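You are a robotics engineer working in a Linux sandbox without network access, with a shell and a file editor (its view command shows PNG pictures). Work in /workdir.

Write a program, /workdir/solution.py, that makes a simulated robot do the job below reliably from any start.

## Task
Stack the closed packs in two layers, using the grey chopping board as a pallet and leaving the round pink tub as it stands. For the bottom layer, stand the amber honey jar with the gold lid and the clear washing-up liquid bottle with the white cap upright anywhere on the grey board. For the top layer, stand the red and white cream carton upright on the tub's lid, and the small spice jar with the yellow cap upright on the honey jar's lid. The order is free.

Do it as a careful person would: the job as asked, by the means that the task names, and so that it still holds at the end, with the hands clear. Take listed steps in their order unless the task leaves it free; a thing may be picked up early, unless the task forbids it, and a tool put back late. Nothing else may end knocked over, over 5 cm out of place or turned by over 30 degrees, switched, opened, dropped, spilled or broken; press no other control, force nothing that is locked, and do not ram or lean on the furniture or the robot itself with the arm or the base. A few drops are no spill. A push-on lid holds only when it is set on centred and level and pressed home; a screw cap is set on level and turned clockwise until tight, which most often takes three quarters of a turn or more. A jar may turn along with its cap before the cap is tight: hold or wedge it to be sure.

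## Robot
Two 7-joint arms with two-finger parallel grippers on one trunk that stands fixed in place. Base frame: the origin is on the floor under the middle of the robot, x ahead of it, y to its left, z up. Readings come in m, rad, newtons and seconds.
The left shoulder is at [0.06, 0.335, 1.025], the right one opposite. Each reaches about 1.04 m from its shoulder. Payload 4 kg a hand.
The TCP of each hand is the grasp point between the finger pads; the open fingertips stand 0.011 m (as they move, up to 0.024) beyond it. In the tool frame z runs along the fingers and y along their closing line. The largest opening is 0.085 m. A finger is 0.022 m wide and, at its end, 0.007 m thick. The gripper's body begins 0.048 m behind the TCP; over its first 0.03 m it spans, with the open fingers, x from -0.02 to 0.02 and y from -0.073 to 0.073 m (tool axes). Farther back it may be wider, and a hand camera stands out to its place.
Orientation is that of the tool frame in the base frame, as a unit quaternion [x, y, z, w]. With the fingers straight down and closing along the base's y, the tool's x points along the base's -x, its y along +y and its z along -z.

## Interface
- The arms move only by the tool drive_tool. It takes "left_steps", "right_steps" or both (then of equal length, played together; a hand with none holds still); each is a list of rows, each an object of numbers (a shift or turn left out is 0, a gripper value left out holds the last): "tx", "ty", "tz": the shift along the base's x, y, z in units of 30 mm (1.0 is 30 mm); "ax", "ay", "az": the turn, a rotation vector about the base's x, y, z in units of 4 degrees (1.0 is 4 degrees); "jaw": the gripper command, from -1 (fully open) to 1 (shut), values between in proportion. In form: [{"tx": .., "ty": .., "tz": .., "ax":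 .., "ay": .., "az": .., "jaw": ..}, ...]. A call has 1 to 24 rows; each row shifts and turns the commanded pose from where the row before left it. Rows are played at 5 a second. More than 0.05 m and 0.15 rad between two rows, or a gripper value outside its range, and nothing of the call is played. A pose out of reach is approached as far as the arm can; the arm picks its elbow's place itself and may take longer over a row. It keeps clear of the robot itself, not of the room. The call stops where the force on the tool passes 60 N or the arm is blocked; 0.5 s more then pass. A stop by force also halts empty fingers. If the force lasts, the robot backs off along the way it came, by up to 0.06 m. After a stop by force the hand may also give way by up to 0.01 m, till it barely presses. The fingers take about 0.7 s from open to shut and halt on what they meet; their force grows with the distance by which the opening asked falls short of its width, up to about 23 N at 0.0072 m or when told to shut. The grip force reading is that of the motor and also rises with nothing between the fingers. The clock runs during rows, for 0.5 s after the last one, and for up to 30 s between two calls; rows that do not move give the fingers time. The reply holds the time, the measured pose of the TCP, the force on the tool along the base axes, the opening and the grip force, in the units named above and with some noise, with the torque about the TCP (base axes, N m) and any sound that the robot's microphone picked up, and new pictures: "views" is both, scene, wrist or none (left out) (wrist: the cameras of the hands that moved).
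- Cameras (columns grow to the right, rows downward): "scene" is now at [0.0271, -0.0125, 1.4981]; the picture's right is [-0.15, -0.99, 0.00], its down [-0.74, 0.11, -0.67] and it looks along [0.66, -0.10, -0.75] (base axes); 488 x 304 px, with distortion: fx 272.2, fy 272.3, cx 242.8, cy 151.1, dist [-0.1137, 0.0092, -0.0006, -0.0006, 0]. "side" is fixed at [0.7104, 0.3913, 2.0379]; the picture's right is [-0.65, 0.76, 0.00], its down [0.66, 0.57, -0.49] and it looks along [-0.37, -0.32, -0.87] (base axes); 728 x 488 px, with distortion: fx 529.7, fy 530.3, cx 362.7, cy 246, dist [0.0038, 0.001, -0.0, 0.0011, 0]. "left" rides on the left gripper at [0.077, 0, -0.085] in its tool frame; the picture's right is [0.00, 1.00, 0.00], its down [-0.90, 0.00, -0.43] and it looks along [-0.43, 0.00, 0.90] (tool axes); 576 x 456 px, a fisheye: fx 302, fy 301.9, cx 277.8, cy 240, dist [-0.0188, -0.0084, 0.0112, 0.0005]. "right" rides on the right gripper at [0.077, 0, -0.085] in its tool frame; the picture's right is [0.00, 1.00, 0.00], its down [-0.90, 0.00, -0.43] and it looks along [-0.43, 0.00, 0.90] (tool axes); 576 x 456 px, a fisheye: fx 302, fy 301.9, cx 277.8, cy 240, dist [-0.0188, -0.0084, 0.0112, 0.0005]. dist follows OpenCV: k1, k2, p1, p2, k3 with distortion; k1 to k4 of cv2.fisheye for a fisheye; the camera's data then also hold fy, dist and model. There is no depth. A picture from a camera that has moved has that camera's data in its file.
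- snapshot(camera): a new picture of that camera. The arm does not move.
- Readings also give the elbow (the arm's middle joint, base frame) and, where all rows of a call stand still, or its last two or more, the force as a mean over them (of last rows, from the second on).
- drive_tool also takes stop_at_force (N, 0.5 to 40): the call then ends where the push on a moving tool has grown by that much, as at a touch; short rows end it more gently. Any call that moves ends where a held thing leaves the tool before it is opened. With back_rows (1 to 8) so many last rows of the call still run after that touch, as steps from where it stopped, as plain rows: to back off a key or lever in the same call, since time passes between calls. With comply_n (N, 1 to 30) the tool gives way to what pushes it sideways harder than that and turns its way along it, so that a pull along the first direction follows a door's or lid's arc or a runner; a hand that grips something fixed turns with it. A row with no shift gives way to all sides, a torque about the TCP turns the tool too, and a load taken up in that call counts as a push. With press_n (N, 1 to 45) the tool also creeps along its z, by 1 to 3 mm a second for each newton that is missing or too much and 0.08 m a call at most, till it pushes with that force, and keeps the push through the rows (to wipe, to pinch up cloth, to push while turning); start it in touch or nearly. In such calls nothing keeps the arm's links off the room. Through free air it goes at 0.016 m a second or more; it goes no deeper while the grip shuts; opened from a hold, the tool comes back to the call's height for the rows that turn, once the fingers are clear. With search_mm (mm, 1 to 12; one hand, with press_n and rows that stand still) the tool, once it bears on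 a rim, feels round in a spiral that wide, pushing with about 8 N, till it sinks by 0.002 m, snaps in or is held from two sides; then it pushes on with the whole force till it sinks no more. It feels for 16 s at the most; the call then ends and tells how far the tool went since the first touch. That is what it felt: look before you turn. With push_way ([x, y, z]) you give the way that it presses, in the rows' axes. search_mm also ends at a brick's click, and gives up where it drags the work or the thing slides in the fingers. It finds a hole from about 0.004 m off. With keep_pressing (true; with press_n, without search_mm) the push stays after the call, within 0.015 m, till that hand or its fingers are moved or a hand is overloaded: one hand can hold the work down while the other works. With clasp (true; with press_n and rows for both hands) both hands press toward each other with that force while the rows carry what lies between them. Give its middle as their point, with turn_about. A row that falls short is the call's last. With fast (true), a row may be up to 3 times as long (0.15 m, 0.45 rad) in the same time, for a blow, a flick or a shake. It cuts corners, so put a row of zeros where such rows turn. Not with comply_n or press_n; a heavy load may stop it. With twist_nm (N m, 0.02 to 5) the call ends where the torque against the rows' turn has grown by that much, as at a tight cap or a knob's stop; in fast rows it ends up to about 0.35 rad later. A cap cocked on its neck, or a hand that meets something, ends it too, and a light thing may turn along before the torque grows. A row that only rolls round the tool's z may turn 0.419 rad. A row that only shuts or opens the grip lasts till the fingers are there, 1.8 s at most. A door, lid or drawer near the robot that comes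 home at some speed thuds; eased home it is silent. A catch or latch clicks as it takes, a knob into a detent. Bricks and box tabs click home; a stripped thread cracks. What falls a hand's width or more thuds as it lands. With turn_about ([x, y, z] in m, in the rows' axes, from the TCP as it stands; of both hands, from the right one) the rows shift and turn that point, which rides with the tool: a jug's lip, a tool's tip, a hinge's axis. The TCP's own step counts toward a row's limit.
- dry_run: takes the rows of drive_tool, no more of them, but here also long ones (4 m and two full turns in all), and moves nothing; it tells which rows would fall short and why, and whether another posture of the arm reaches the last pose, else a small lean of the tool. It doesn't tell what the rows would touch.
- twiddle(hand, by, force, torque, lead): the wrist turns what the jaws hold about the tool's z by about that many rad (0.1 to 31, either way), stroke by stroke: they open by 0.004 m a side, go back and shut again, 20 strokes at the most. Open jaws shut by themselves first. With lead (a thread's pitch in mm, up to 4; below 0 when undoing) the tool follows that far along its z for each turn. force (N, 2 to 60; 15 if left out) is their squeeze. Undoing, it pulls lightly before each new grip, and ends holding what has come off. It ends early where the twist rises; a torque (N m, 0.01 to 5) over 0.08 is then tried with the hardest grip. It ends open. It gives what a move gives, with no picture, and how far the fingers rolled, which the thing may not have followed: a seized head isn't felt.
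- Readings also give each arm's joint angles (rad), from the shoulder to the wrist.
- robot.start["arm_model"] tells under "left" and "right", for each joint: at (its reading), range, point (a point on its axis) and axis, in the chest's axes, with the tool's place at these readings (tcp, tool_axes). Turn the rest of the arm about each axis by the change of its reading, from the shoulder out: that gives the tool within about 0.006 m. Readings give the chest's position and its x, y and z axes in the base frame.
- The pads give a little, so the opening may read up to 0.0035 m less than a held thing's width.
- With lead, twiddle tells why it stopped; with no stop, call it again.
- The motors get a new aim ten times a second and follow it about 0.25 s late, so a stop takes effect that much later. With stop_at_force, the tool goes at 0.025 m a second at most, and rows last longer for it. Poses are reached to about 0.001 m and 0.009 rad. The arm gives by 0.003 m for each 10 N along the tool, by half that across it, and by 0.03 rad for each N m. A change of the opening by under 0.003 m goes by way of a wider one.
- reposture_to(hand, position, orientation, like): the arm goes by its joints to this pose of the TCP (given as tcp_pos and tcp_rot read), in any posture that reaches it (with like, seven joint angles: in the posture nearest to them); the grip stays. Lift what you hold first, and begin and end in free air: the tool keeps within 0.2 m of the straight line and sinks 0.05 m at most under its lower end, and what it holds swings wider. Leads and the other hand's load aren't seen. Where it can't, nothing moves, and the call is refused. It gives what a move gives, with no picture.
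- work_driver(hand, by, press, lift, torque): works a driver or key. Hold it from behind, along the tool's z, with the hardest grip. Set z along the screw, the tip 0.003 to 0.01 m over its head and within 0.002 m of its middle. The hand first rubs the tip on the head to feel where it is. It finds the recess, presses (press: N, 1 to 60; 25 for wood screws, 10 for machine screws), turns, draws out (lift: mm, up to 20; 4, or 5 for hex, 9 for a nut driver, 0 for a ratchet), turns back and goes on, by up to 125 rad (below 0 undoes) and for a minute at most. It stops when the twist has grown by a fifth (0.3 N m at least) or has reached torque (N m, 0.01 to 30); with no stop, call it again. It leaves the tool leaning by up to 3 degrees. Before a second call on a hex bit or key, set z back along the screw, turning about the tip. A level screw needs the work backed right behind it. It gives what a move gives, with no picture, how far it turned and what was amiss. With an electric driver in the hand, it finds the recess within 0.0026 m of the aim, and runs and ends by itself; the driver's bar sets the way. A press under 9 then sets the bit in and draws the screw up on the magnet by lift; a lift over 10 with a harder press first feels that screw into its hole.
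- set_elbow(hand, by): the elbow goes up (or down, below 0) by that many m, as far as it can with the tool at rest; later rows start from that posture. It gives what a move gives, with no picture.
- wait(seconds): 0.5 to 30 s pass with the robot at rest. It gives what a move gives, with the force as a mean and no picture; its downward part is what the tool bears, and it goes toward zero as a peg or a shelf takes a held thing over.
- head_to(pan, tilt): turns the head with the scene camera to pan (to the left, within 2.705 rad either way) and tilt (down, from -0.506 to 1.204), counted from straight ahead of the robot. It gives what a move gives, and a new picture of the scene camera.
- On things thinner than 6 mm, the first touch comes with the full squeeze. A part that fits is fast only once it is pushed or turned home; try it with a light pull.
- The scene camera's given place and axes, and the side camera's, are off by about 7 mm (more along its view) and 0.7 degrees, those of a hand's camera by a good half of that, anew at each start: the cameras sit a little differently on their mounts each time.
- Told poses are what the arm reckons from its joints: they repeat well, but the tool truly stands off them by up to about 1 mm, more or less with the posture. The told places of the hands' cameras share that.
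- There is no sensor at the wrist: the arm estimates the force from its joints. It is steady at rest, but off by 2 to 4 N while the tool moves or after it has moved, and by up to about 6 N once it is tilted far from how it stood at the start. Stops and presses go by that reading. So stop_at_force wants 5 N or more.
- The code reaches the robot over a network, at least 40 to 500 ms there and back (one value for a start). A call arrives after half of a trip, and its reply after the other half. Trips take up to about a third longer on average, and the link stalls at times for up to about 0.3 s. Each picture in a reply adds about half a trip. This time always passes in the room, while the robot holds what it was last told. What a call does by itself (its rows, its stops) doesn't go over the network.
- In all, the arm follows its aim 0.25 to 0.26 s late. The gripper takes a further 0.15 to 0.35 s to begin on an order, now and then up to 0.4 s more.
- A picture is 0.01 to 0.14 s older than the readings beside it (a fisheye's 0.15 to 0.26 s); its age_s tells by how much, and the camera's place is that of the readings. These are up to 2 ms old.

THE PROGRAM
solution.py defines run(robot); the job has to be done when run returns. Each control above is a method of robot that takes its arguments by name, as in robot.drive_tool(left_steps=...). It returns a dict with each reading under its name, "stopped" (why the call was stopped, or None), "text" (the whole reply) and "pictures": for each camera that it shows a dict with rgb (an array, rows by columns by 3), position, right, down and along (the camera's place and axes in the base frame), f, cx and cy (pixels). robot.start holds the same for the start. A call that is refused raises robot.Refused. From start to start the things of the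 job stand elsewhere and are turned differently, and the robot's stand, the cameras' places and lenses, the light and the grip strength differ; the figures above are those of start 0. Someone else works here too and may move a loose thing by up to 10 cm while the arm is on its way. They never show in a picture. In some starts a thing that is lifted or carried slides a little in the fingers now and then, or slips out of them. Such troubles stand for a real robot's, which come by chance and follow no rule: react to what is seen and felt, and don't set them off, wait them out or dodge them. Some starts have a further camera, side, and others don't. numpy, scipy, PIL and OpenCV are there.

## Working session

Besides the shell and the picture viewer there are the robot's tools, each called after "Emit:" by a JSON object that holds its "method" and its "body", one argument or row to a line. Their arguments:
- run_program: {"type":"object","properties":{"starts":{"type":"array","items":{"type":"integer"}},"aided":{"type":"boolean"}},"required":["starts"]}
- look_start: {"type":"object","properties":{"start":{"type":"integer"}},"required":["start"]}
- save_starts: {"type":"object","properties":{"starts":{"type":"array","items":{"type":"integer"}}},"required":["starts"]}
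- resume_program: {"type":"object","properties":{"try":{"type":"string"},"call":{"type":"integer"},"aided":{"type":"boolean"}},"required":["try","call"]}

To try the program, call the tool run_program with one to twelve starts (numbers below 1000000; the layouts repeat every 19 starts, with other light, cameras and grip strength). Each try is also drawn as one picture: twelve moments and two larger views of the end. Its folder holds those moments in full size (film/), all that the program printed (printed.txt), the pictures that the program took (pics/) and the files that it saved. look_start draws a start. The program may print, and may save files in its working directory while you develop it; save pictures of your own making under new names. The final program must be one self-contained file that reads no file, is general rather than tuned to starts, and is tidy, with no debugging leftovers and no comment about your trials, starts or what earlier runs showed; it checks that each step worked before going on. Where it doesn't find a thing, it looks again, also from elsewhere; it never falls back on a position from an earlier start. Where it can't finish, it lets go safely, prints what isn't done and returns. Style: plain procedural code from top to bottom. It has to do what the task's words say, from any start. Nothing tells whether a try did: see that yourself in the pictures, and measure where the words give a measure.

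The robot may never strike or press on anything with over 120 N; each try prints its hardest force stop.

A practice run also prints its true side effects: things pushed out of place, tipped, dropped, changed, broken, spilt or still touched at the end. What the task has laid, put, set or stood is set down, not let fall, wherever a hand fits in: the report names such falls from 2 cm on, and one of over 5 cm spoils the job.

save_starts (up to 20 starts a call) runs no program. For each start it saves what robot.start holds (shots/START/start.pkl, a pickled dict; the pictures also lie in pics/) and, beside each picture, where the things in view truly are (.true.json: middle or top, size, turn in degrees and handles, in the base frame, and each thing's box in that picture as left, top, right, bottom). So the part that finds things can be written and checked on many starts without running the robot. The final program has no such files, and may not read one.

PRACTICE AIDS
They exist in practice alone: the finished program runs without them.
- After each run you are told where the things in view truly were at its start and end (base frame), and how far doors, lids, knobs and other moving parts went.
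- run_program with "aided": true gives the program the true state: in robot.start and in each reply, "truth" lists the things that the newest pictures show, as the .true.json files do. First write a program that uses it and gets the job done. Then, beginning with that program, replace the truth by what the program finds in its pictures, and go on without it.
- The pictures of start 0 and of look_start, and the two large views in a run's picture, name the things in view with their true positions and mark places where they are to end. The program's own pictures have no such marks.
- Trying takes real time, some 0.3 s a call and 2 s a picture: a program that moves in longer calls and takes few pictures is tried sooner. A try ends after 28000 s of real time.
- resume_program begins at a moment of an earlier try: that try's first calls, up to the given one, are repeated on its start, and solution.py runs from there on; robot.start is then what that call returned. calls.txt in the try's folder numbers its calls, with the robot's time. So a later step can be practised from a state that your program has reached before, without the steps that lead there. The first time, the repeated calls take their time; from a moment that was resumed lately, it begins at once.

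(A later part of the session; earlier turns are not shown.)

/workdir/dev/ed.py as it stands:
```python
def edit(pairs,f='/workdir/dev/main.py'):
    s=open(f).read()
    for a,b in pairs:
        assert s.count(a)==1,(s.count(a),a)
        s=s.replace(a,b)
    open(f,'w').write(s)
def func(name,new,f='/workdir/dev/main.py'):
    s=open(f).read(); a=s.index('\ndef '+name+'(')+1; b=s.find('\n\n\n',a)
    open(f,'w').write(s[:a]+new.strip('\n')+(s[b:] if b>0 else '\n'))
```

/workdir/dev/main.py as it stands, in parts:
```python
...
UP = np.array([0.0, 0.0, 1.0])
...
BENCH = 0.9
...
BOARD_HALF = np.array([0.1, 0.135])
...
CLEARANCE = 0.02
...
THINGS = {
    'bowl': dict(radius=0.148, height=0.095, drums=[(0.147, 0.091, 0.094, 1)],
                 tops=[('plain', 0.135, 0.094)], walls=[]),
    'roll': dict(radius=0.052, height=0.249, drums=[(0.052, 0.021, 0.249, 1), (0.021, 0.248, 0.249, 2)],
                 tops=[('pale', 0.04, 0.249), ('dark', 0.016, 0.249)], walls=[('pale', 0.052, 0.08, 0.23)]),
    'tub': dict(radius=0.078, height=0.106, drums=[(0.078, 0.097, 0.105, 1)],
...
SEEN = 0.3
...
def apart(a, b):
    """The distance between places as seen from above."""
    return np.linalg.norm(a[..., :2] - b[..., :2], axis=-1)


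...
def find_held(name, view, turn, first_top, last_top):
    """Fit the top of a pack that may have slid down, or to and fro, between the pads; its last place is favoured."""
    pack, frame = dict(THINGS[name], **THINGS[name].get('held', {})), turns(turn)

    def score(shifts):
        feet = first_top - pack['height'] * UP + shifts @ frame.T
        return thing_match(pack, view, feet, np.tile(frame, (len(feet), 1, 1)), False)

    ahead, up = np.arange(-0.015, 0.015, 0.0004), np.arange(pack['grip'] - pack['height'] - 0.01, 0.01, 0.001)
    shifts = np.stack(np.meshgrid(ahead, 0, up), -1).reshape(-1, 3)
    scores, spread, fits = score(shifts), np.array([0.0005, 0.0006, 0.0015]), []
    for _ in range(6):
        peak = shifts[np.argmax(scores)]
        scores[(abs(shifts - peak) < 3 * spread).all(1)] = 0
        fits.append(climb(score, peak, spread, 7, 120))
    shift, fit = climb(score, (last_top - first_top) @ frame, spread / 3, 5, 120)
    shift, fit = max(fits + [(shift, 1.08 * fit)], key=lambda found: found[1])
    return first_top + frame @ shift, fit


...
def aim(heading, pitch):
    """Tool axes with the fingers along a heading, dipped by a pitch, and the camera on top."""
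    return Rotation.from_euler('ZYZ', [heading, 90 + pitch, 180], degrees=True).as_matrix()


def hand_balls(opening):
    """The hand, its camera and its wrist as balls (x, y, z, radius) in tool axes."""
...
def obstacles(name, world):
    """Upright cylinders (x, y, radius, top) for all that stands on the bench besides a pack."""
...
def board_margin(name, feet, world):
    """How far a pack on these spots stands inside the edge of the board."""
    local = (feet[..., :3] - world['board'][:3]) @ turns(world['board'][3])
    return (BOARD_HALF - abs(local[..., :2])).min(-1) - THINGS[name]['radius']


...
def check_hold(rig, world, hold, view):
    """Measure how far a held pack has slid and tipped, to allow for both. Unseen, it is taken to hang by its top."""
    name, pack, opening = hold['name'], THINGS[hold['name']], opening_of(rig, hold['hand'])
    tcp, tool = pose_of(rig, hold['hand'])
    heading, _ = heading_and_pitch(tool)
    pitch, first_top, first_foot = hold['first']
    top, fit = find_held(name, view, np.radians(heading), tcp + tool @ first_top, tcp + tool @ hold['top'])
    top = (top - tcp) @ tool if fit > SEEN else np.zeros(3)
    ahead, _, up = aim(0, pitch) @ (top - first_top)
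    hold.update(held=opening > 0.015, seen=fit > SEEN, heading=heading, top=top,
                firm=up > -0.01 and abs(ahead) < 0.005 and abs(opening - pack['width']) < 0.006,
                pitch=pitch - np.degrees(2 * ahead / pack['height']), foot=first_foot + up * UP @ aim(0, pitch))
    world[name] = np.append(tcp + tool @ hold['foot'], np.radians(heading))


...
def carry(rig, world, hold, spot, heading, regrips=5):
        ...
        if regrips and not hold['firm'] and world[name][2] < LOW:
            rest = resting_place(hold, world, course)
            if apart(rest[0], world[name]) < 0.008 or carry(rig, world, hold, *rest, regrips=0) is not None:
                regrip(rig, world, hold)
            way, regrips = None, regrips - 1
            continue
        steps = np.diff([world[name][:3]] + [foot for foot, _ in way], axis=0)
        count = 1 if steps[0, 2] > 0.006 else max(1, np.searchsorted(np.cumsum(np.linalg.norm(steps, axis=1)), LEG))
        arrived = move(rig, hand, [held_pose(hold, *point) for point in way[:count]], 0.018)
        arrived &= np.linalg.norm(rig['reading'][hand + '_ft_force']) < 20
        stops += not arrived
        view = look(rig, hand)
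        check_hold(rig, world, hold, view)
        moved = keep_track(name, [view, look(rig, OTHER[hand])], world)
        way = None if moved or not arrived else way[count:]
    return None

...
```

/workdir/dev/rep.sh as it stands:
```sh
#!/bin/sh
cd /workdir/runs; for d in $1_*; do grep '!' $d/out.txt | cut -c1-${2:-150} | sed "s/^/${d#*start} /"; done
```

Emit:
{"method": "run_program", "body": {
  "starts": [69,70,71,72,73,74,75,76,77,78,79,80]
}}

```text
start 69: the program ran to its end; ended at 373 s after 193 calls; force stops 0; side effects: none; picture: runs/016_start69/film.png
truly, at the start (base frame, m): bottle of washing-up liquid middle [0.78, 0.018, 1.006], turned 78.0 degrees; jar of honey middle [0.527, -0.311, 0.964], turned 41.0 degrees; single cream carton middle [0.541, -0.198, 0.974], turned 171.0 degrees; lid middle [0.62, 0.07, 1.009], turned -90.0 degrees; spice jar middle [0.534, 0.198, 0.95], turned -81.0 degrees; lid middle [0.541, -0.198, 1.039], turned 171.0 degrees; lid middle [0.534, 0.198, 0.994], turned -81.0 degrees; lid middle [0.527, -0.311, 1.017], turned 41.0 degrees; tub of beetroot dip middle [0.62, 0.07, 0.959], turned -90.0 degrees; grey chopping board middle [0.62, 0.015, 0.904], turned -90.0 degrees; second board on the long bench middle [0.587, -0.3, 0.904], turned -90.0 degrees; lid middle [0.78, 0.018, 1.107], turned 79.0 degrees; far kitchen roll middle [0.749, 0.226, 1.035], turned 60.0 degrees
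truly, at the end (base frame, m): bottle of washing-up liquid middle [0.669, -0.05, 1.014], turned 70.0 degrees; jar of honey middle [0.566, -0.074, 0.964], turned 67.0 degrees; single cream carton middle [0.62, 0.072, 1.08], turned -144.0 degrees; lid middle [0.62, 0.07, 1.009], turned -90.0 degrees; spice jar middle [0.566, -0.074, 1.074], turned -104.0 degrees; lid middle [0.566, -0.074, 1.119], turned -104.0 degrees; lid middle [0.62, 0.072, 1.145], turned -144.0 degrees; lid middle [0.566, -0.074, 1.017], turned 67.0 degrees; lid middle [0.669, -0.05, 1.115], turned 70.0 degrees
All four packs stand in place.

start 70: the program ran to its end; ended at 437 s after 218 calls; force stops 0; side effects: none; picture: runs/016_start70/film.png
truly, at the start (base frame, m): bottle of washing-up liquid middle [0.891, 0.018, 1.006], turned 99.0 degrees; jar of honey middle [0.533, -0.283, 0.964], turned -155.0 degrees; single cream carton middle [0.516, -0.162, 0.974], turned 72.0 degrees; lid middle [0.62, 0.12, 1.009], turned -90.0 degrees; spice jar middle [0.581, 0.326, 0.95], turned 1.0 degrees; lid middle [0.516, -0.162, 1.039], turned 72.0 degrees; lid middle [0.533, -0.283, 1.017], turned -155.0 degrees; lid middle [0.581, 0.326, 0.994], turned 1.0 degrees; tub of beetroot dip middle [0.62, 0.12, 0.959], turned -90.0 degrees; second board on the long bench middle [0.587, -0.25, 0.904], turned -90.0 degrees; grey chopping board middle [0.62, 0.065, 0.904], turned -90.0 degrees
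truly, at the end (base frame, m): bottle of washing-up liquid middle [0.666, -0.002, 1.014], turned 96.0 degrees; jar of honey middle [0.563, -0.019, 0.964], turned -129.0 degrees; single cream carton middle [0.621, 0.122, 1.08], turned 69.0 degrees; lid middle [0.62, 0.12, 1.009], turned -90.0 degrees; spice jar middle [0.563, -0.018, 1.074], turned -33.0 degrees; lid middle [0.621, 0.122, 1.145], turned 69.0 degrees; lid middle [0.563, -0.018, 1.119], turned -33.0 degrees
All four packs stand in place.

start 71: the program ran to its end; ended at 343 s after 193 calls; force stops 0; side effects: none; picture: runs/016_start71/film.png
truly, at the start (base frame, m): bottle of washing-up liquid middle [0.822, 0.126, 1.006], turned -95.0 degrees; grey chopping board top [0.67, 0.065, 0.908], turned -90.0 degrees; jar of honey middle [0.611, -0.229, 0.964], turned 4.0 degrees; single cream carton middle [0.6, -0.12, 0.974], turned 7.0 degrees; lid middle [0.67, 0.12, 1.009], turned -90.0 degrees; spice jar middle [0.556, 0.319, 0.95], turned -113.0 degrees; lid middle [0.6, -0.12, 1.039], turned 7.0 degrees; lid middle [0.556, 0.319, 0.994], turned -113.0 degrees; lid middle [0.611, -0.229, 1.017], turned 4.0 degrees; tub of beetroot dip middle [0.67, 0.12, 0.959], turned -90.0 degrees
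truly, at the end (base frame, m): bottle of washing-up liquid middle [0.718, -0.003, 1.014], turned -122.0 degrees; grey chopping board top [0.67, 0.065, 0.908], turned -90.0 degrees; jar of honey middle [0.614, -0.024, 0.964], turned 22.0 degrees; single cream carton middle [0.671, 0.121, 1.08], turned 37.0 degrees; lid middle [0.67, 0.12, 1.009], turned -90.0 degrees; spice jar middle [0.614, -0.023, 1.074], turned -144.0 degrees; lid middle [0.671, 0.121, 1.145], turned 37.0 degrees; lid middle [0.614, -0.023, 1.119], turned -144.0 degrees
All four packs stand in place.

start 72: the program ran to its end; ended at 361 s after 229 calls; force stops 0; side effects: none; picture: runs/016_start72/film.png
truly, at the start (base frame, m): bottle of washing-up liquid middle [0.758, 0.056, 1.006], turned -78.0 degrees; jar of honey middle [0.528, -0.364, 0.964], turned -144.0 degrees; single cream carton middle [0.512, -0.169, 0.974], turned 86.0 degrees; lid middle [0.62, 0.12, 1.009], turned -90.0 degrees; spice jar middle [0.556, 0.326, 0.95], turned 6.0 degrees; lid middle [0.512, -0.169, 1.039], turned 86.0 degrees; lid middle [0.528, -0.364, 1.017], turned -144.0 degrees; lid middle [0.556, 0.326, 0.994], turned 6.0 degrees; tub of beetroot dip middle [0.62, 0.12, 0.959], turned -90.0 degrees; second board on the long bench middle [0.587, -0.25, 0.904], turned -90.0 degrees; grey chopping board middle [0.62, 0.065, 0.904], turned -90.0 degrees; lid middle [0.758, 0.056, 1.107], turned -78.0 degrees
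truly, at the end (base frame, m): bottle of washing-up liquid middle [0.67, 0.001, 1.014], turned -79.0 degrees; jar of honey middle [0.565, -0.024, 0.964], turned -102.0 degrees; single cream carton middle [0.624, 0.123, 1.08], turned 124.0 degrees; lid middle [0.62, 0.12, 1.009], turned -90.0 degrees; spice jar middle [0.566, -0.024, 1.074], turned -21.0 degrees; lid middle [0.624, 0.123, 1.145], turned 124.0 degrees; lid middle [0.566, -0.024, 1.119], turned -21.0 degrees
All four packs stand in place.

start 73: the program ran to its end; ended at 327 s after 214 calls; force stops 0; side effects: none; picture: runs/016_start73/film.png
truly, at the start (base frame, m): bottle of washing-up liquid middle [0.839, 0.026, 1.006], turned 75.0 degrees; jar of honey middle [0.59, -0.347, 0.964], turned -42.0 degrees; single cream carton middle [0.586, -0.191, 0.974], turned -54.0 degrees; lid middle [0.67, 0.12, 1.009], turned -90.0 degrees; spice jar middle [0.579, 0.336, 0.95], turned -95.0 degrees; lid middle [0.586, -0.191, 1.039], turned -54.0 degrees; lid middle [0.59, -0.347, 1.017], turned -42.0 degrees; lid middle [0.579, 0.336, 0.994], turned -95.0 degrees; tub of beetroot dip middle [0.67, 0.12, 0.959], turned -90.0 degrees; second board on the long bench middle [0.637, -0.25, 0.904], turned -90.0 degrees
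truly, at the end (base frame, m): bottle of washing-up liquid middle [0.72, -0.002, 1.014], turned 75.0 degrees; jar of honey middle [0.619, -0.025, 0.964], turned -14.0 degrees; single cream carton middle [0.671, 0.118, 1.08], turned -18.0 degrees; lid middle [0.67, 0.12, 1.009], turned -90.0 degrees; spice jar middle [0.616, -0.024, 1.074], turned -137.0 degrees; lid middle [0.671, 0.118, 1.145], turned -18.0 degrees; lid middle [0.616, -0.024, 1.119], turned -137.0 degrees
All four packs stand in place.

start 74: the program ran to its end; ended at 480 s after 252 calls; force stops 0; side effects: none; picture: runs/016_start74/film.png
truly, at the start (base frame, m): bottle of washing-up liquid middle [0.78, 0.074, 1.006], turned -28.0 degrees; jar of honey middle [0.567, -0.368, 0.964], turned -161.0 degrees; single cream carton middle [0.553, -0.145, 0.974], turned 126.0 degrees; lid middle [0.62, 0.12, 1.009], turned -90.0 degrees; spice jar middle [0.497, 0.309, 0.95], turned -82.0 degrees; lid middle [0.553, -0.145, 1.039], turned 126.0 degrees; lid middle [0.497, 0.309, 0.994], turned -82.0 degrees; lid middle [0.567, -0.368, 1.017], turned -161.0 degrees; tub of beetroot dip middle [0.62, 0.12, 0.959], turned -90.0 degrees; second board on the long bench middle [0.587, -0.25, 0.904], turned -90.0 degrees; grey chopping board middle [0.62, 0.065, 0.904], turned -90.0 degrees; lid middle [0.78, 0.074, 1.107], turned -28.0 degrees
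truly, at the end (base frame, m): bottle of washing-up liquid middle [0.67, -0.002, 1.014], turned -37.0 degrees; jar of honey middle [0.566, -0.022, 0.964], turned -129.0 degrees; single cream carton middle [0.63, 0.117, 1.08], turned 159.0 degrees; lid middle [0.62, 0.12, 1.009], turned -90.0 degrees; spice jar middle [0.565, -0.023, 1.074], turned -134.0 degrees; lid middle [0.63, 0.117, 1.145], turned 159.0 degrees; lid middle [0.565, -0.023, 1.119], turned -134.0 degrees
All four packs stand in place.

start 75: the program ran to its end; ended at 513 s after 260 calls; force stops 0; side effects: none; picture: runs/016_start75/film.png
truly, at the start (base frame, m): bottle of washing-up liquid middle [0.834, 0.004, 1.006], turned 144.0 degrees; grey chopping board top [0.67, 0.015, 0.908], turned -90.0 degrees; jar of honey middle [0.595, -0.42, 0.964], turned -22.0 degrees; single cream carton middle [0.587, -0.209, 0.974], turned 55.0 degrees; lid middle [0.67, 0.07, 1.009], turned -90.0 degrees; spice jar middle [0.576, 0.259, 0.95], turned 112.0 degrees; lid middle [0.587, -0.209, 1.039], turned 55.0 degrees; lid middle [0.576, 0.259, 0.994], turned 112.0 degrees; lid middle [0.595, -0.42, 1.017], turned -22.0 degrees; tub of beetroot dip middle [0.67, 0.07, 0.959], turned -90.0 degrees; grey chopping board middle [0.67, 0.015, 0.904], turned -90.0 degrees
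truly, at the end (base frame, m): bottle of washing-up liquid middle [0.716, -0.052, 1.014], turned 136.0 degrees; jar of honey middle [0.613, -0.071, 0.964], turned 10.0 degrees; single cream carton middle [0.674, 0.068, 1.08], turned 67.0 degrees; lid middle [0.675, 0.067, 1.009], turned -90.0 degrees; spice jar middle [0.613, -0.071, 1.074], turned 99.0 degrees; lid middle [0.613, -0.071, 1.119], turned 99.0 degrees; lid middle [0.674, 0.068, 1.145], turned 67.0 degrees
All four packs stand in place.

start 76: the program ran to its end; ended at 396 s after 234 calls; force stops 0; side effects: none; picture: runs/016_start76/film.png
truly, at the start (base frame, m): bottle of washing-up liquid middle [0.754, 0.097, 1.006], turned -83.0 degrees; jar of honey middle [0.49, -0.374, 0.964], turned -129.0 degrees; single cream carton middle [0.489, -0.137, 0.974], turned 5.0 degrees; lid middle [0.57, 0.12, 1.009], turned -90.0 degrees; spice jar middle [0.516, 0.247, 0.95], turned 179.0 degrees; lid middle [0.489, -0.137, 1.039], turned 5.0 degrees; lid middle [0.49, -0.374, 1.017], turned -129.0 degrees; second board on the long bench middle [0.537, -0.25, 0.904], turned -90.0 degrees; far board on the long bench middle [0.55, 0.53, 0.904], turned -90.0 degrees; lid middle [0.516, 0.247, 0.994], turned 179.0 degrees
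truly, at the end (base frame, m): bottle of washing-up liquid middle [0.619, -0.004, 1.014], turned -99.0 degrees; jar of honey middle [0.516, -0.024, 0.964], turned -72.0 degrees; single cream carton middle [0.571, 0.117, 1.08], turned 44.0 degrees; lid middle [0.569, 0.117, 1.009], turned -89.0 degrees; spice jar middle [0.516, -0.024, 1.074], turned 175.0 degrees; lid middle [0.571, 0.117, 1.145], turned 44.0 degrees; lid middle [0.516, -0.024, 1.119], turned 175.0 degrees; far kitchen roll middle [0.699, 0.276, 1.035], turned 60.0 degrees; lid middle [0.619, -0.004, 1.115], turned -99.0 degrees; lid middle [0.516, -0.024, 1.017], turned -72.0 degrees
All four packs stand in place.

start 77: the program ran to its end; ended at 315 s after 208 calls; force stops 0; side effects: none; picture: runs/016_start77/film.png
truly, at the start (base frame, m): bottle of washing-up liquid middle [0.904, 0.075, 1.006], turned 73.0 degrees; grey chopping board top [0.67, 0.115, 0.908], turned -90.0 degrees; jar of honey middle [0.665, -0.32, 0.964], turned 4.0 degrees; single cream carton middle [0.59, -0.128, 0.974], turned 102.0 degrees; lid middle [0.67, 0.17, 1.009], turned -90.0 degrees; spice jar middle [0.565, 0.301, 0.95], turned 39.0 degrees; lid middle [0.59, -0.128, 1.039], turned 102.0 degrees; lid middle [0.565, 0.301, 0.994], turned 39.0 degrees; lid middle [0.665, -0.32, 1.017], turned 4.0 degrees; tub of beetroot dip middle [0.67, 0.17, 0.959], turned -90.0 degrees; second board on the long bench middle [0.637, -0.2, 0.904], turned -90.0 degrees
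truly, at the end (base frame, m): bottle of washing-up liquid middle [0.717, 0.046, 1.014], turned 67.0 degrees; grey chopping board top [0.67, 0.115, 0.908], turned -90.0 degrees; jar of honey middle [0.614, 0.029, 0.964], turned 36.0 degrees; single cream carton middle [0.669, 0.169, 1.08], turned 129.0 degrees; lid middle [0.67, 0.17, 1.009], turned -90.0 degrees; spice jar middle [0.614, 0.03, 1.074], turned 14.0 degrees; lid middle [0.669, 0.169, 1.145], turned 129.0 degrees; lid middle [0.614, 0.03, 1.119], turned 14.0 degrees
All four packs stand in place.

start 78: the program ran to its end; ended at 352 s after 205 calls; force stops 0; side effects: none; picture: runs/016_start78/film.png
truly, at the start (base frame, m): bottle of washing-up liquid middle [0.847, 0.029, 1.006], turned -22.0 degrees; grey chopping board top [0.67, 0.065, 0.908], turned -90.0 degrees; jar of honey middle [0.568, -0.308, 0.964], turned -97.0 degrees; single cream carton middle [0.604, -0.191, 0.974], turned -68.0 degrees; lid middle [0.67, 0.12, 1.009], turned -90.0 degrees; spice jar middle [0.574, 0.238, 0.95], turned -99.0 degrees; lid middle [0.604, -0.191, 1.039], turned -68.0 degrees; lid middle [0.574, 0.238, 0.994], turned -99.0 degrees; lid middle [0.568, -0.308, 1.017], turned -97.0 degrees; tub of beetroot dip middle [0.67, 0.12, 0.959], turned -90.0 degrees; second board on the long bench middle [0.637, -0.25, 0.904], turned -90.0 degrees
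truly, at the end (base frame, m): bottle of washing-up liquid middle [0.719, 0.001, 1.014], turned -23.0 degrees; grey chopping board top [0.67, 0.065, 0.908], turned -90.0 degrees; jar of honey middle [0.618, -0.021, 0.964], turned -71.0 degrees; single cream carton middle [0.673, 0.121, 1.08], turned -53.0 degrees; lid middle [0.67, 0.12, 1.009], turned -90.0 degrees; spice jar middle [0.618, -0.02, 1.074], turned -116.0 degrees; lid middle [0.673, 0.121, 1.145], turned -53.0 degrees; lid middle [0.618, -0.02, 1.119], turned -116.0 degrees
All four packs stand in place.

start 79: the program ran to its end; ended at 431 s after 211 calls; force stops 0; side effects: none; picture: runs/016_start79/film.png
truly, at the start (base frame, m): bottle of washing-up liquid middle [0.82, 0.049, 1.006], turned -25.0 degrees; grey chopping board top [0.67, 0.065, 0.908], turned -90.0 degrees; jar of honey middle [0.599, -0.319, 0.964], turned -115.0 degrees; single cream carton middle [0.58, -0.225, 0.974], turned -88.0 degrees; lid middle [0.67, 0.12, 1.009], turned -90.0 degrees; spice jar middle [0.618, 0.262, 0.95], turned 142.0 degrees; lid middle [0.58, -0.225, 1.039], turned -88.0 degrees; lid middle [0.599, -0.319, 1.017], turned -115.0 degrees; lid middle [0.618, 0.262, 0.994], turned 142.0 degrees; tub of beetroot dip middle [0.67, 0.12, 0.959], turned -90.0 degrees; second board on the long bench middle [0.637, -0.25, 0.904], turned -90.0 degrees
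truly, at the end (base frame, m): bottle of washing-up liquid middle [0.718, -0.002, 1.014], turned -32.0 degrees; grey chopping board top [0.67, 0.065, 0.908], turned -90.0 degrees; jar of honey middle [0.617, -0.02, 0.964], turned -88.0 degrees; single cream carton middle [0.671, 0.12, 1.08], turned -19.0 degrees; lid middle [0.67, 0.12, 1.009], turned -90.0 degrees; spice jar middle [0.617, -0.02, 1.074], turned 127.0 degrees; lid middle [0.671, 0.121, 1.145], turned -19.0 degrees; lid middle [0.617, -0.02, 1.119], turned 127.0 degrees
All four packs stand in place.

start 80: the program ran to its end; ended at 376 s after 209 calls; force stops 0; side effects: none; picture: runs/016_start80/film.png
truly, at the start (base frame, m): bottle of washing-up liquid middle [0.726, 0.084, 1.006], turned 138.0 degrees; grey chopping board top [0.57, 0.065, 0.908], turned -90.0 degrees; jar of honey middle [0.508, -0.341, 0.964], turned 102.0 degrees; single cream carton middle [0.484, -0.192, 0.974], turned 146.0 degrees; lid middle [0.57, 0.12, 1.009], turned -90.0 degrees; spice jar middle [0.51, 0.316, 0.95], turned -2.0 degrees; lid middle [0.484, -0.192, 1.039], turned 146.0 degrees; lid middle [0.508, -0.341, 1.017], turned 102.0 degrees; lid middle [0.51, 0.316, 0.994], turned -2.0 degrees; tub of beetroot dip middle [0.57, 0.12, 0.959], turned -90.0 degrees; second board on the long bench middle [0.537, -0.25, 0.904], turned -90.0 degrees; grey chopping board middle [0.57, 0.065, 0.904], turned -90.0 degrees; lid middle [0.726, 0.084, 1.107], turned 138.0 degrees; far kitchen roll middle [0.699, 0.276, 1.035], turned 60.0 degrees
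truly, at the end (base frame, m): bottle of washing-up liquid middle [0.618, -0.003, 1.014], turned 137.0 degrees; jar of honey middle [0.52, -0.016, 0.964], turned 139.0 degrees; single cream carton middle [0.569, 0.12, 1.08], turned 157.0 degrees; lid middle [0.57, 0.12, 1.009], turned -90.0 degrees; spice jar middle [0.519, -0.016, 1.074], turned -27.0 degrees; lid middle [0.569, 0.12, 1.145], turned 157.0 degrees; lid middle [0.519, -0.016, 1.119], turned -27.0 degrees; far kitchen roll middle [0.699, 0.276, 1.035], turned 60.0 degrees; lid middle [0.618, -0.003, 1.115], turned 137.0 degrees; lid middle [0.52, -0.016, 1.017], turned 139.0 degrees
All four packs stand in place.
```

```bash
cd /workdir && dev/rep.sh 016 150 | grep -v "REFUSED reposture" | grep -v "resting_place" | grep -E "^7[456]|REGRIP|STOP|FAIL|MOVED|TEXT|SHORT"
```

```text
72  39   80.6 regrip !REGRIP bottle [758 52 900 -375] True
72 140  230.9 regrip !REGRIP honey [536 -270 908 111] True
73 168  267.3 keep_track !MOVED {clutter=0 tub=[669 121 908 0] carton=[671 118 1014 -322] bottle=[720 1 908 -391] honey=[620 -25 908 509] spice=[579 336 
74  69  157.2 check_hold carton [560 -99 909 -849] rel [16 -1 -111] pitch 33.4 !LOOSE w 0.055 F [1.8, -0.2, 3.5]
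74  72  161.8 check_hold carton [560 -99 917 -849] rel [19 -1 -111] pitch 32.4 !LOOSE w 0.055 F [2.0, -0.6, -2.0]
74  76  172.3 check_hold carton [553 -147 919 -955] rel [19 -1 -112] pitch 32.1 !LOOSE w 0.055 F [2.7, 1.7, -1.6]
74  83  186.4 regrip !REGRIP carton [558 -157 908 -962] True
74  88  193.8 check_hold carton [567 -108 909 -853] rel [-1 1 -109] pitch 39.9 !LOOSE w 0.055 F [2.9, 0.5, 2.4]
74  91  198.2 check_hold carton [566 -107 918 -857] rel [-0 1 -109] pitch 39.6 !LOOSE w 0.055 F [2.2, -0.3, -2.7]
74  95  209.0 check_hold carton [553 -146 920 -951] rel [0 1 -109] pitch 39.5 !LOOSE w 0.055 F [2.2, 0.1, -1.7]
74 102  222.7 regrip !REGRIP carton [554 -148 908 -951] True
74 122  252.4 check_hold carton [581 -7 1027 -649] rel [-9 -0 -113] pitch 46.4 !LOOSE w 0.0547 F [1.8, 0.7, -1.5]
74 125  256.3 check_hold carton [584 2 1036 -631] rel [-9 -0 -112] pitch 46.6 !LOOSE w 0.0547 F [2.4, 0.0, -2.6]
74 128  260.8 check_hold carton [598 47 1033 -520] rel [-9 -0 -112] pitch 46.5 !LOOSE w 0.0547 F [2.0, -0.6, -1.1]
74 131  265.6 check_hold carton [612 93 1034 -428] rel [-9 -0 -112] pitch 46.6 !LOOSE w 0.0547 F [3.2, -1.4, -1.6]
74 134  270.0 check_hold carton [621 120 1035 -367] rel [-10 -0 -112] pitch 46.6 !LOOSE w 0.0547 F [2.2, -0.6, -2.0]
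74 138  278.0 check_hold carton [621 120 1013 -360] rel [-9 -0 -112] pitch 46.5 !LOOSE w 0.0547 F [3.3, 0.1, 0.6]
75 130  269.1 check_hold honey [598 -359 920 -48] rel [-7 0 -85] pitch 55.1 !LOOSE w 0.054 F [-2.4, -0.1, -4.5]
75 137  282.1 regrip !REGRIP honey [603 -358 908 -47] True
75 194  382.7 check_hold spice [554 117 874 -444] rel [-35 -0 -104] pitch 60.9 !LOOSE w 0.0413 F [1.2, -0.9, 2.6]
75 197  387.7 check_hold spice [555 117 926 -445] rel [-1 -0 -102] pitch 42.8 !LOOSE UNSEEN w 0.0413 F [-1.4, 0.3, -2.9]
75 200  394.9 check_hold spice [561 161 908 -410] rel [-37 -0 -109] pitch 61.0 !LOOSE w 0.0408 F [1.9, -1.2, -0.2]
75 201  394.9 keep_track !MOVED {clutter=0 tub=[679 63 908 0] carton=[667 72 1014 -379] bottle=[714 -52 908 -534] honey=[614 -72 908 438] spice=[561 161 
75 203  399.8 check_hold spice [565 159 931 -410] rel [-1 -0 -102] pitch 42.8 !LOOSE UNSEEN w 0.0408 F [1.1, -1.4, -1.0]
75 206  408.4 check_hold spice [566 201 904 -375] rel [-38 -0 -113] pitch 61.0 !LOOSE w 0.0408 F [1.4, -0.8, -0.9]
75 209  413.2 check_hold spice [571 200 936 -383] rel [-1 -0 -102] pitch 42.8 !LOOSE UNSEEN w 0.0408 F [-0.2, -0.3, -2.6]
75 212  420.3 check_hold spice [569 225 904 -351] rel [-38 -0 -112] pitch 61.2 !LOOSE w 0.0408 F [1.5, -1.5, -1.3]
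75 220  439.0 regrip !REGRIP spice [559 235 900 -359] True
76 115  217.2 check_hold honey [491 -374 908 -263] rel [-1 0 -89] pitch 51.3 !LOOSE w 0.0551 F [2.8, 0.6, -1.2]
76 122  226.0 regrip !REGRIP honey [488 -373 908 -263] True
76 176  308.2 check_hold spice [489 214 901 -538] rel [0 -0 -83] pitch 50.0 !LOOSE w 0.0432 F [1.6, 7.9, 1.3]
76 179  312.2 check_hold spice [487 211 919 -552] rel [0 -0 -83] pitch 50.1 !LOOSE w 0.0432 F [0.8, 2.3, -3.6]
76 183  321.9 check_hold spice [515 245 920 -552] rel [0 -0 -83] pitch 50.1 !LOOSE w 0.0432 F [0.5, 2.2, -2.0]
76 190  335.4 regrip !REGRIP spice [518 249 900 -556] True
```

```bash
cd /workdir && sed -n '/grasp {name=spice/,$p' runs/016_start75/out.txt | grep -v survey | cut -c1-150 | head -44; sed -n '/grasp {name=spice/,$p' runs/016_start76/out.txt | cut -c1-150 | head -7; cat dev/sh2.py
```

```text
183  365.5 grasp {name=spice hand=left origin=([576 258 898] -18.34) held=True seen=True firm=True heading=-18.54 pitch=41.70 top=[30 0 -26] foot=[-46
185  368.2 find_held 0.84
185  368.2 check_hold spice [575 259 920 -326] rel [1 -0 -63] pitch 41.7  w 0.042 F [2.3, -1.3, -1.3]
188  372.4 find_held 0.88
188  372.4 check_hold spice [567 212 920 -366] rel [1 -0 -63] pitch 41.6  w 0.042 F [0.6, -0.9, -0.1]
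191  377.2 find_held 0.90
191  377.2 check_hold spice [558 165 920 -414] rel [1 -0 -63] pitch 41.5  w 0.042 F [1.2, -0.9, -2.0]
194  382.7 find_held 0.46
194  382.7 check_hold spice [554 117 874 -444] rel [-35 -0 -104] pitch 60.9 !LOOSE w 0.0413 F [1.2, -0.9, 2.6]
195  382.7 resting_place !REST spice from [-112 99 -34] to [-98 205 12]
197  387.7 find_held 0.22
197  387.7 check_hold spice [555 117 926 -445] rel [-1 -0 -102] pitch 42.8 !LOOSE UNSEEN w 0.0413 F [-1.4, 0.3, -2.9]
200  394.9 find_held 0.43
200  394.9 check_hold spice [561 161 908 -410] rel [-37 -0 -109] pitch 61.0 !LOOSE w 0.0408 F [1.9, -1.2, -0.2]
201  394.9 keep_track !MOVED {clutter=0 tub=[679 63 908 0] carton=[667 72 1014 -379] bottle=[714 -52 908 -534] honey=[614 -72 908 438] spice=[561 161 
203  399.8 find_held 0.22
203  399.8 check_hold spice [565 159 931 -410] rel [-1 -0 -102] pitch 42.8 !LOOSE UNSEEN w 0.0408 F [1.1, -1.4, -1.0]
206  408.4 find_held 0.37
206  408.4 check_hold spice [566 201 904 -375] rel [-38 -0 -113] pitch 61.0 !LOOSE w 0.0408 F [1.4, -0.8, -0.9]
209  413.2 find_held 0.16
209  413.2 check_hold spice [571 200 936 -383] rel [-1 -0 -102] pitch 42.8 !LOOSE UNSEEN w 0.0408 F [-0.2, -0.3, -2.6]
212  420.3 find_held 0.32
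212  420.3 check_hold spice [569 225 904 -351] rel [-38 -0 -112] pitch 61.2 !LOOSE w 0.0408 F [1.5, -1.5, -1.3]
213  420.3 carry [569 223 920]
215  431.9    stop lower stopped in row 12 (left hand): the force on the tool changed by as much as was asked; the commanded 
217  433.8 refine   regrip spice ([559 235 899 -351] 0.77)
220  439.0 refine   grasp spice ([559 235 899 -351] 0.77)
220  439.0 find_held 0.83
220  439.0 grasp {name=spice hand=left origin=([576 258 898] -18.34) held=True seen=True firm=True heading=-20.56 pitch=41.49 top=[31 0 -27] foot=[-45
220  439.0 regrip !REGRIP spice [559 235 900 -359] True
222  441.7 find_held 0.84
222  441.7 check_hold spice [559 235 919 -352] rel [1 0 -61] pitch 41.5  w 0.0413 F [1.4, -1.3, -2.2]
225  446.0 find_held 0.85
225  446.0 check_hold spice [557 190 921 -397] rel [1 0 -61] pitch 41.4  w 0.0413 F [1.3, 0.5, -1.5]
228  451.1 find_held 0.92
228  451.1 check_hold spice [554 147 919 -437] rel [1 0 -61] pitch 41.3  w 0.0413 F [2.1, -1.3, -0.7]
231  455.9 find_held 0.92
231  455.9 check_hold spice [554 102 920 -473] rel [1 0 -61] pitch 41.4  w 0.0413 F [1.3, -1.0, -2.0]
234  460.6 find_held 0.90
234  460.6 check_hold spice [555 60 920 -512] rel [1 0 -61] pitch 41.4  w 0.0413 F [1.1, -0.5, -2.1]
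237  465.3 find_held 0.92
237  465.3 check_hold spice [559 17 920 -554] rel [1 0 -61] pitch 41.4  w 0.0413 F [1.0, -1.7, -0.9]
240  470.1 find_held 0.91
240  470.1 check_hold spice [566 -26 920 -583] rel [1 0 -61] pitch 41.4  w 0.0413 F [1.2, -1.2, -1.4]
171  301.3 grasp {name=spice hand=left origin=([516 247 900] -30.93) held=True seen=True firm=True heading=-30.83 pitch=49.74 top=[26 -0 -30] foot=[-4
173  303.4 find_held 0.92
173  303.4 check_hold spice [516 247 920 -534] rel [1 -0 -63] pitch 49.6  w 0.0428 F [0.7, 1.9, -2.8]
176  308.2 find_held 0.86
176  308.2 check_hold spice [489 214 901 -538] rel [0 -0 -83] pitch 50.0 !LOOSE w 0.0432 F [1.6, 7.9, 1.3]
177  308.2 resting_place !REST spice from [-80 147 -7] to [-53 180 -8]
179  312.2 find_held 0.91
# sh2.py scale cols run lo hi [run lo hi]
import rl,sys,cv2
from common import grid
sc=float(sys.argv[1]); n=int(sys.argv[2]); A=sys.argv[3:]; ims=[]
for run,lo,hi in zip(A[::3],A[1::3],A[2::3]):
    rig,P=rl.load(run)
    for e in P:
        if int(lo)<=e[0]<=int(hi):
            im=cv2.resize(cv2.imread(e[3]),None,fx=sc,fy=sc,interpolation=cv2.INTER_AREA); cv2.putText(im,f'{e[0]} {e[1]} {e[2]}',(5,15),0,.5,(255,0,0),2); ims.append(im)
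cv2.imwrite('/tmp/a.png',grid(ims,n))
```

```bash
cd /workdir/dev && export OMP_NUM_THREADS=1 OPENBLAS_NUM_THREADS=1; python sh2.py 0.8 4 016_start75 191 201 016_start76 176 180
```

```text
(no output)
```

View /tmp/a.png

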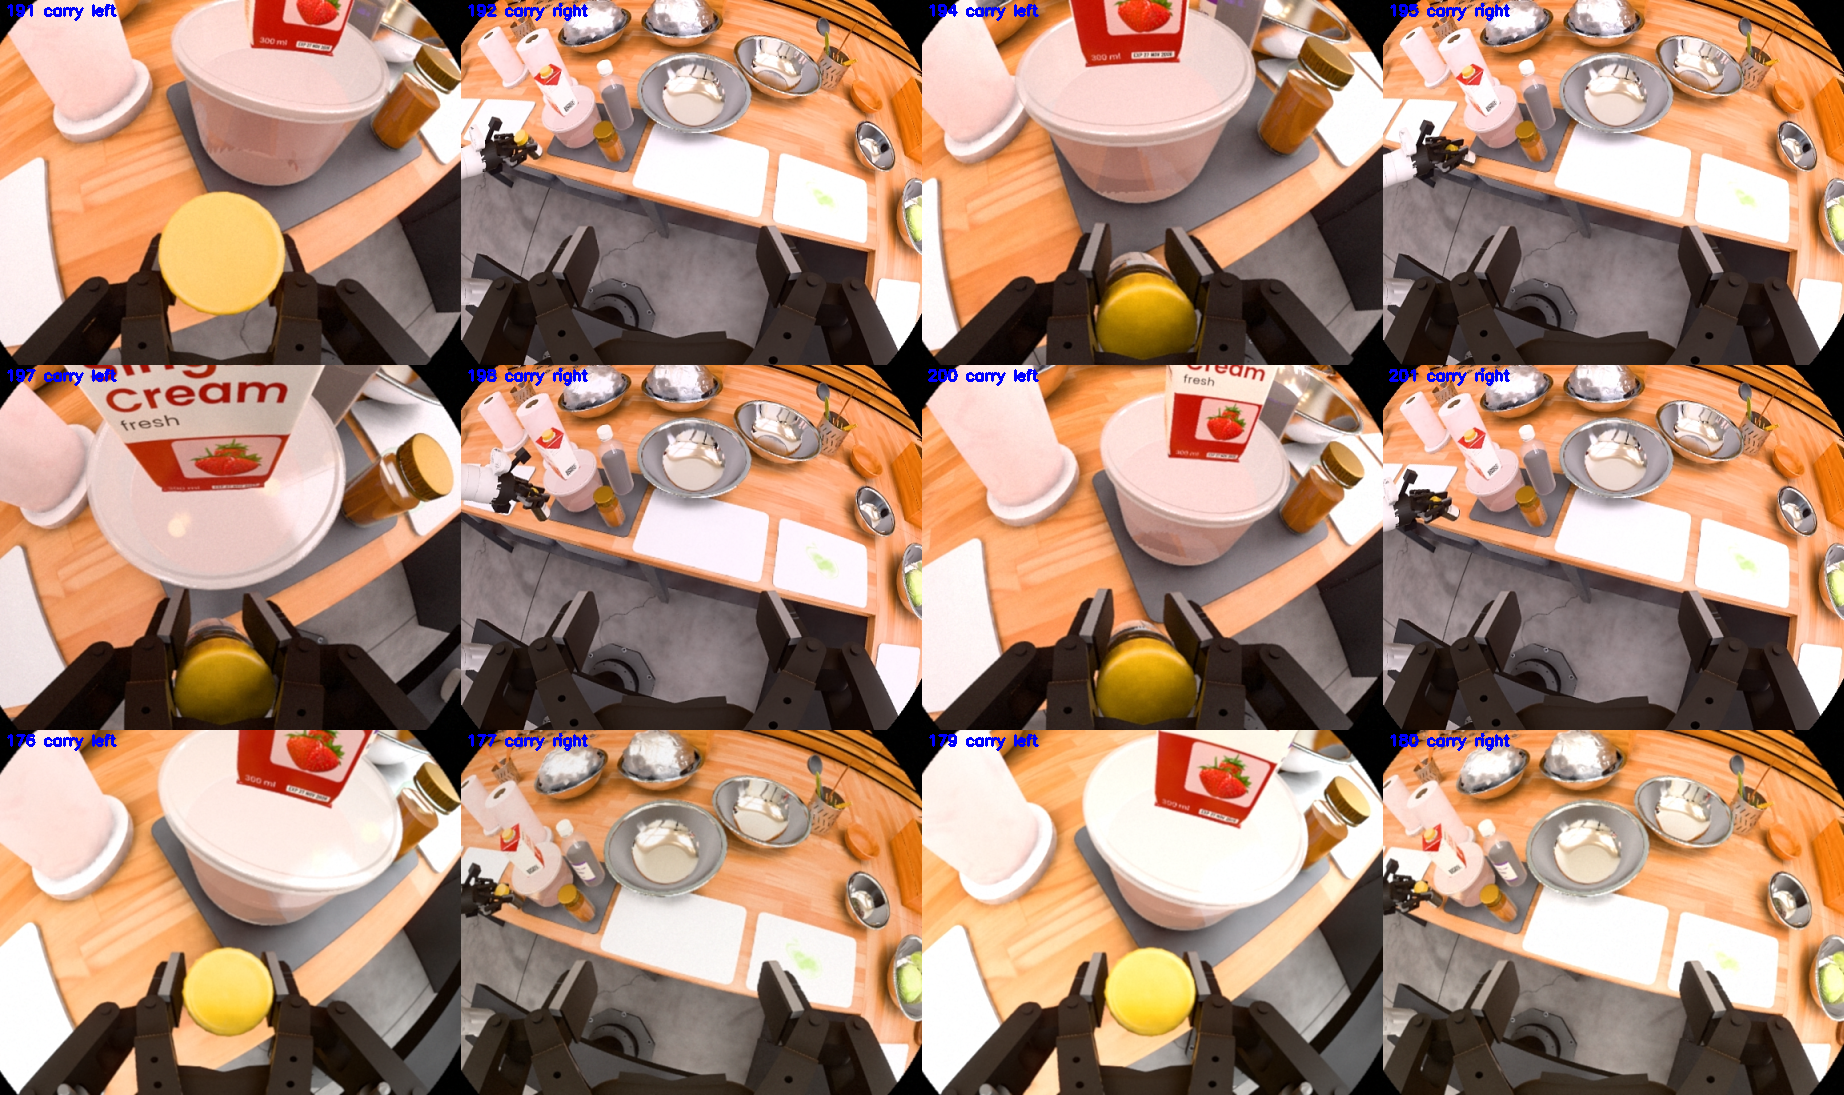

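```bash
cd /workdir/dev && cp main.py main_016.py && cat rl.py && cat t25.py && cat > /tmp/e.py <<'EOF'
import sys; sys.path.insert(0,'/workdir/dev')
from ed import *
func('route', '''def clear_heights(hold, world, ground, headings):
    """How high a held pack must ride for it and the hand to pass over rows of spots, one heading for each row."""
    name, pack = hold['name'], THINGS[hold['name']]
    start, cylinders, balls = world[name], obstacles(name, world), hand_balls(pack['width'])
    # The lowest point of each part of the hand and of the pack, seen from the pack's foot, at each heading.
    parts = np.array([[*(balls[:, :3] - hold['foot']) @ aim(turn, hold['pitch']).T - balls[:, 3:] * UP, np.zeros(3)]
                      for turn in headings])
    touching = np.append(balls[:, 3], pack['radius'])[:, None] + cylinders[:, 2]
    clearing = cylinders[:, 3] - parts[..., 2:]
    at_start = apart((start[:3] + parts[0])[:, None], cylinders)
    too_near = np.minimum(touching + 0.013, np.where(start[2] + 0.01 < clearing[0], at_start - 0.001, np.inf))
    under = apart(ground[:, :, None, None] + parts[:, None, :, None], cylinders) < too_near
    return CLEARANCE + (under * clearing[:, None]).max((2, 3), initial=BENCH)


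def route(hold, world, goal, heading):
    """A way for a held pack to just above a goal, as (foot, heading) pairs, on which a fall would do least harm."""
    name, radius = hold['name'], THINGS[hold['name']]['radius']
    shares, detours = np.linspace(0, 1, 30), np.arange(-60, 61) * 0.002
    line = (goal - world[name][:3]) * [1, 1, 0]
    across = np.cross(UP, line) / (np.linalg.norm(line) + 1e-9)
    ground = world[name][:3] + shares[:, None, None] * line + detours[:, None] * across
    headings = hold['heading'] + shares * (heading - hold['heading'])
    heights = clear_heights(hold, world, ground, headings)
    on_edge = abs(board_margin(name, ground, world) + radius) < radius + 0.001
    off_bench = np.maximum(0, world['board'][0] - BOARD_HALF[0] - 0.018 - ground[..., 0])
    risk = 1 + 60 * (heights - BENCH) + 4 * on_edge + 300 * off_bench
    costs, paths = np.where(detours == 0, 0, np.inf), np.arange(len(detours))[:, None]
    for i in range(1, len(shares)):
        lengths, climbs = apart(ground[i - 1, :, None], ground[i]), np.maximum(0, heights[i] - heights[i - 1, :, None])
        totals = np.where(lengths < 0.04, costs[:, None] + lengths * risk[i] + 5 * climbs, np.inf)
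        costs, paths = totals.min(0), np.column_stack([paths[totals.argmin(0)], np.arange(len(detours))])
    best = np.arange(len(shares)), paths[len(detours) // 2]
    ground, heights = ground[best], heights[best]
    heights = np.minimum(np.maximum.accumulate(heights), np.maximum.accumulate(heights[::-1])[::-1])
    way = []
    for i in range(len(ground) - 1):
        level = max(heights[i:i + 2])
        if not way or way[-1][0][2] != level:
            way.append((np.append(ground[i, :2], level), headings[i]))
        way.append((np.append(ground[i + 1, :2], level), headings[i + 1]))
    return way
''')
edit([
("np.arange(-0.015, 0.015, 0.0004), np.arange", "np.arange(-0.03, 0.03, 0.0005), np.arange"),
('''    hold.update(held=opening > 0.015, seen=fit > SEEN, heading=heading, top=top,
                firm=up > -0.01 and abs(ahead) < 0.005 and abs(opening - pack['width']) < 0.006,
                pitch=pitch - np.degrees(2 * ahead / pack['height']), foot=first_foot + up * UP @ aim(0, pitch))''',
'''    tipped = np.clip(np.degrees(2 * ahead / pack['height']), -8, 8)
    hold.update(held=opening > 0.015, seen=fit > SEEN, heading=heading, pitch=pitch - tipped,
                firm=up > -0.01 and abs(ahead) < 0.005 and abs(opening - pack['width']) < 0.006,
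                top=top, foot=first_foot + up * UP @ aim(0, pitch))'''),
("for point in way[:count]], 0.018)", "for point in way[:count]], 0.012)"),
])
EOF
python /tmp/e.py; awk 'length > 120 {print FNR": "length}' main.py
```

```text
import pickle,glob,cv2,numpy as np,os
import main as M
class R: pass
def load(d):
    """yields rig and list of (n,tag,cam,file,pic,reading)"""
    d='/workdir/runs/'+d; start,L=pickle.load(open(d+'/log.pkl','rb'))
    files=[f for f in sorted(glob.glob(d+'/pics/*.png'),key=lambda f:int(f.split('/')[-1].split('_')[0])) if '/000_' not in f]
    out=[]; last=start; i=0
    for n,tag,k,r in L:
        if 'time_s' in r and 'left_tcp_pos' in r: last=r
        for c,p in r['pictures'].items():
            if i>=len(files): break
            assert files[i].endswith(c+'.png'),(files[i],c)
            out.append((n,tag,c,files[i],p,last)); i+=1
    rb=R(); rb.start=start; rig=dict(robot=rb,mounts={})
    if os.path.exists(d+'/mounts.pkl'): rig['mounts']=pickle.load(open(d+'/mounts.pkl','rb'))
    else:
        for h in M.SIDE: rig['mounts'][h]=M.fit_mount(rig,h,[pic(e) for e in out if e[1]=='calibrate' and e[2]==h] or [pic(e) for e in out if e[2]==h][:2])[0]
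        pickle.dump(rig['mounts'],open(d+'/mounts.pkl','wb'))
    return rig,out
def pic(e): return dict(e[4],rgb=cv2.imread(e[3])[...,::-1].copy())
def view(rig,e):
    rig['reading']=e[5]; return M.make_view(rig,e[2],pic(e))
def terms(name,v,place):
    rec=[]; oe,oc=M.edge_match,M.colour_match
    M.edge_match=lambda *a:(r:=oe(*a),rec.append('edge %.2f'%r[0]))[0]
    M.colour_match=lambda *a:(r:=oc(*a),rec.append(a[1]+' %.2f'%r[0]))[0]
    s=M.thing_match(M.THINGS[name],v,np.array([place[:3]]),M.turns(np.array(place[3:])),False)[0]
    M.edge_match,M.colour_match=oe,oc
    return '%.2f: '%s+', '.join(rec)
# draw the planned routes of all layouts
import numpy as np,main as M,common,cv2,re,glob,time
ims=[]
for d in sorted(glob.glob('../runs/009_*'))+sorted(glob.glob('../runs/012_*'))[:8]:
    l=re.search(r' survey .*',open(d+'/out.txt').read()).group(0)
    A=lambda v:np.array(v.split(),float)/1000
    w={n:A(v) for n,v in re.findall(r'(\w+)=\[([-\d ]+)\]',l)}; w['clutter']=[(n,A(v)) for n,v in re.findall(r'\((bowl|roll) \[([-\d ]+)\]',l)]
    b=w['board']; S=380; im=np.full((190,310,3),255,np.uint8)
    px=lambda p:(int(round(125-(p[1]-b[1])*S)),int(round(125-(p[0]-b[0])*S)))
    cv2.rectangle(im,px(b[:2]+M.BOARD_HALF),px(b[:2]-M.BOARD_HALF),(200,200,200),-1); cv2.line(im,px((b[0]-.142,2)),px((b[0]-.142,-2)),(0,0,0))
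    for c in M.obstacles('',w): cv2.circle(im,px(c),int(c[2]*S),(120,120,120),1)
    while plan:=M.next_plan(w,[]):
        n=plan['name']; h=dict(name=n,heading=plan['first'],pitch=plan['pitch'],foot=-M.THINGS[n]['grip']*M.UP@M.aim(0,plan['pitch']))
        t=time.time(); g=M.goal_of(n,w); r=M.route(h,w,g,plan['last']); t=time.time()-t
        for (p,_),(q,_) in zip(r,r[1:]): cv2.line(im,px(p),px(q),(0,160,0) if q[2]<.925 else (255,100,0) if q[2]<M.LOW else (0,0,255) if q[2]<1.06 else (255,0,255),2)
        w[n]=np.append(g,0); cv2.circle(im,px(g),int(M.THINGS[n]['radius']*S),(0,0,0),1)
    cv2.putText(im,d[-2:],(3,14),0,.5,(0,0,0)); ims.append(im)
print(t); cv2.imwrite('/tmp/a.png',common.grid(ims,4))
```

```bash
cd /workdir/dev && export OMP_NUM_THREADS=1 OPENBLAS_NUM_THREADS=1; diff main_016.py main.py | grep -c '^[<>]'; grep -n "^def clear_heights\|^def route\|tipped" main.py; python t25.py
```

```text
59
526:def clear_heights(hold, world, ground, headings):
541:def route(hold, world, goal, heading):
751:    """Measure how far a held pack has slid and tipped, to allow for both. Unseen, it is taken to hang by its top."""
759:    tipped = np.clip(np.degrees(2 * ahead / pack['height']), -8, 8)
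760:    hold.update(held=opening > 0.015, seen=fit > SEEN, heading=heading, pitch=pitch - tipped,
0.0441892147064209
```

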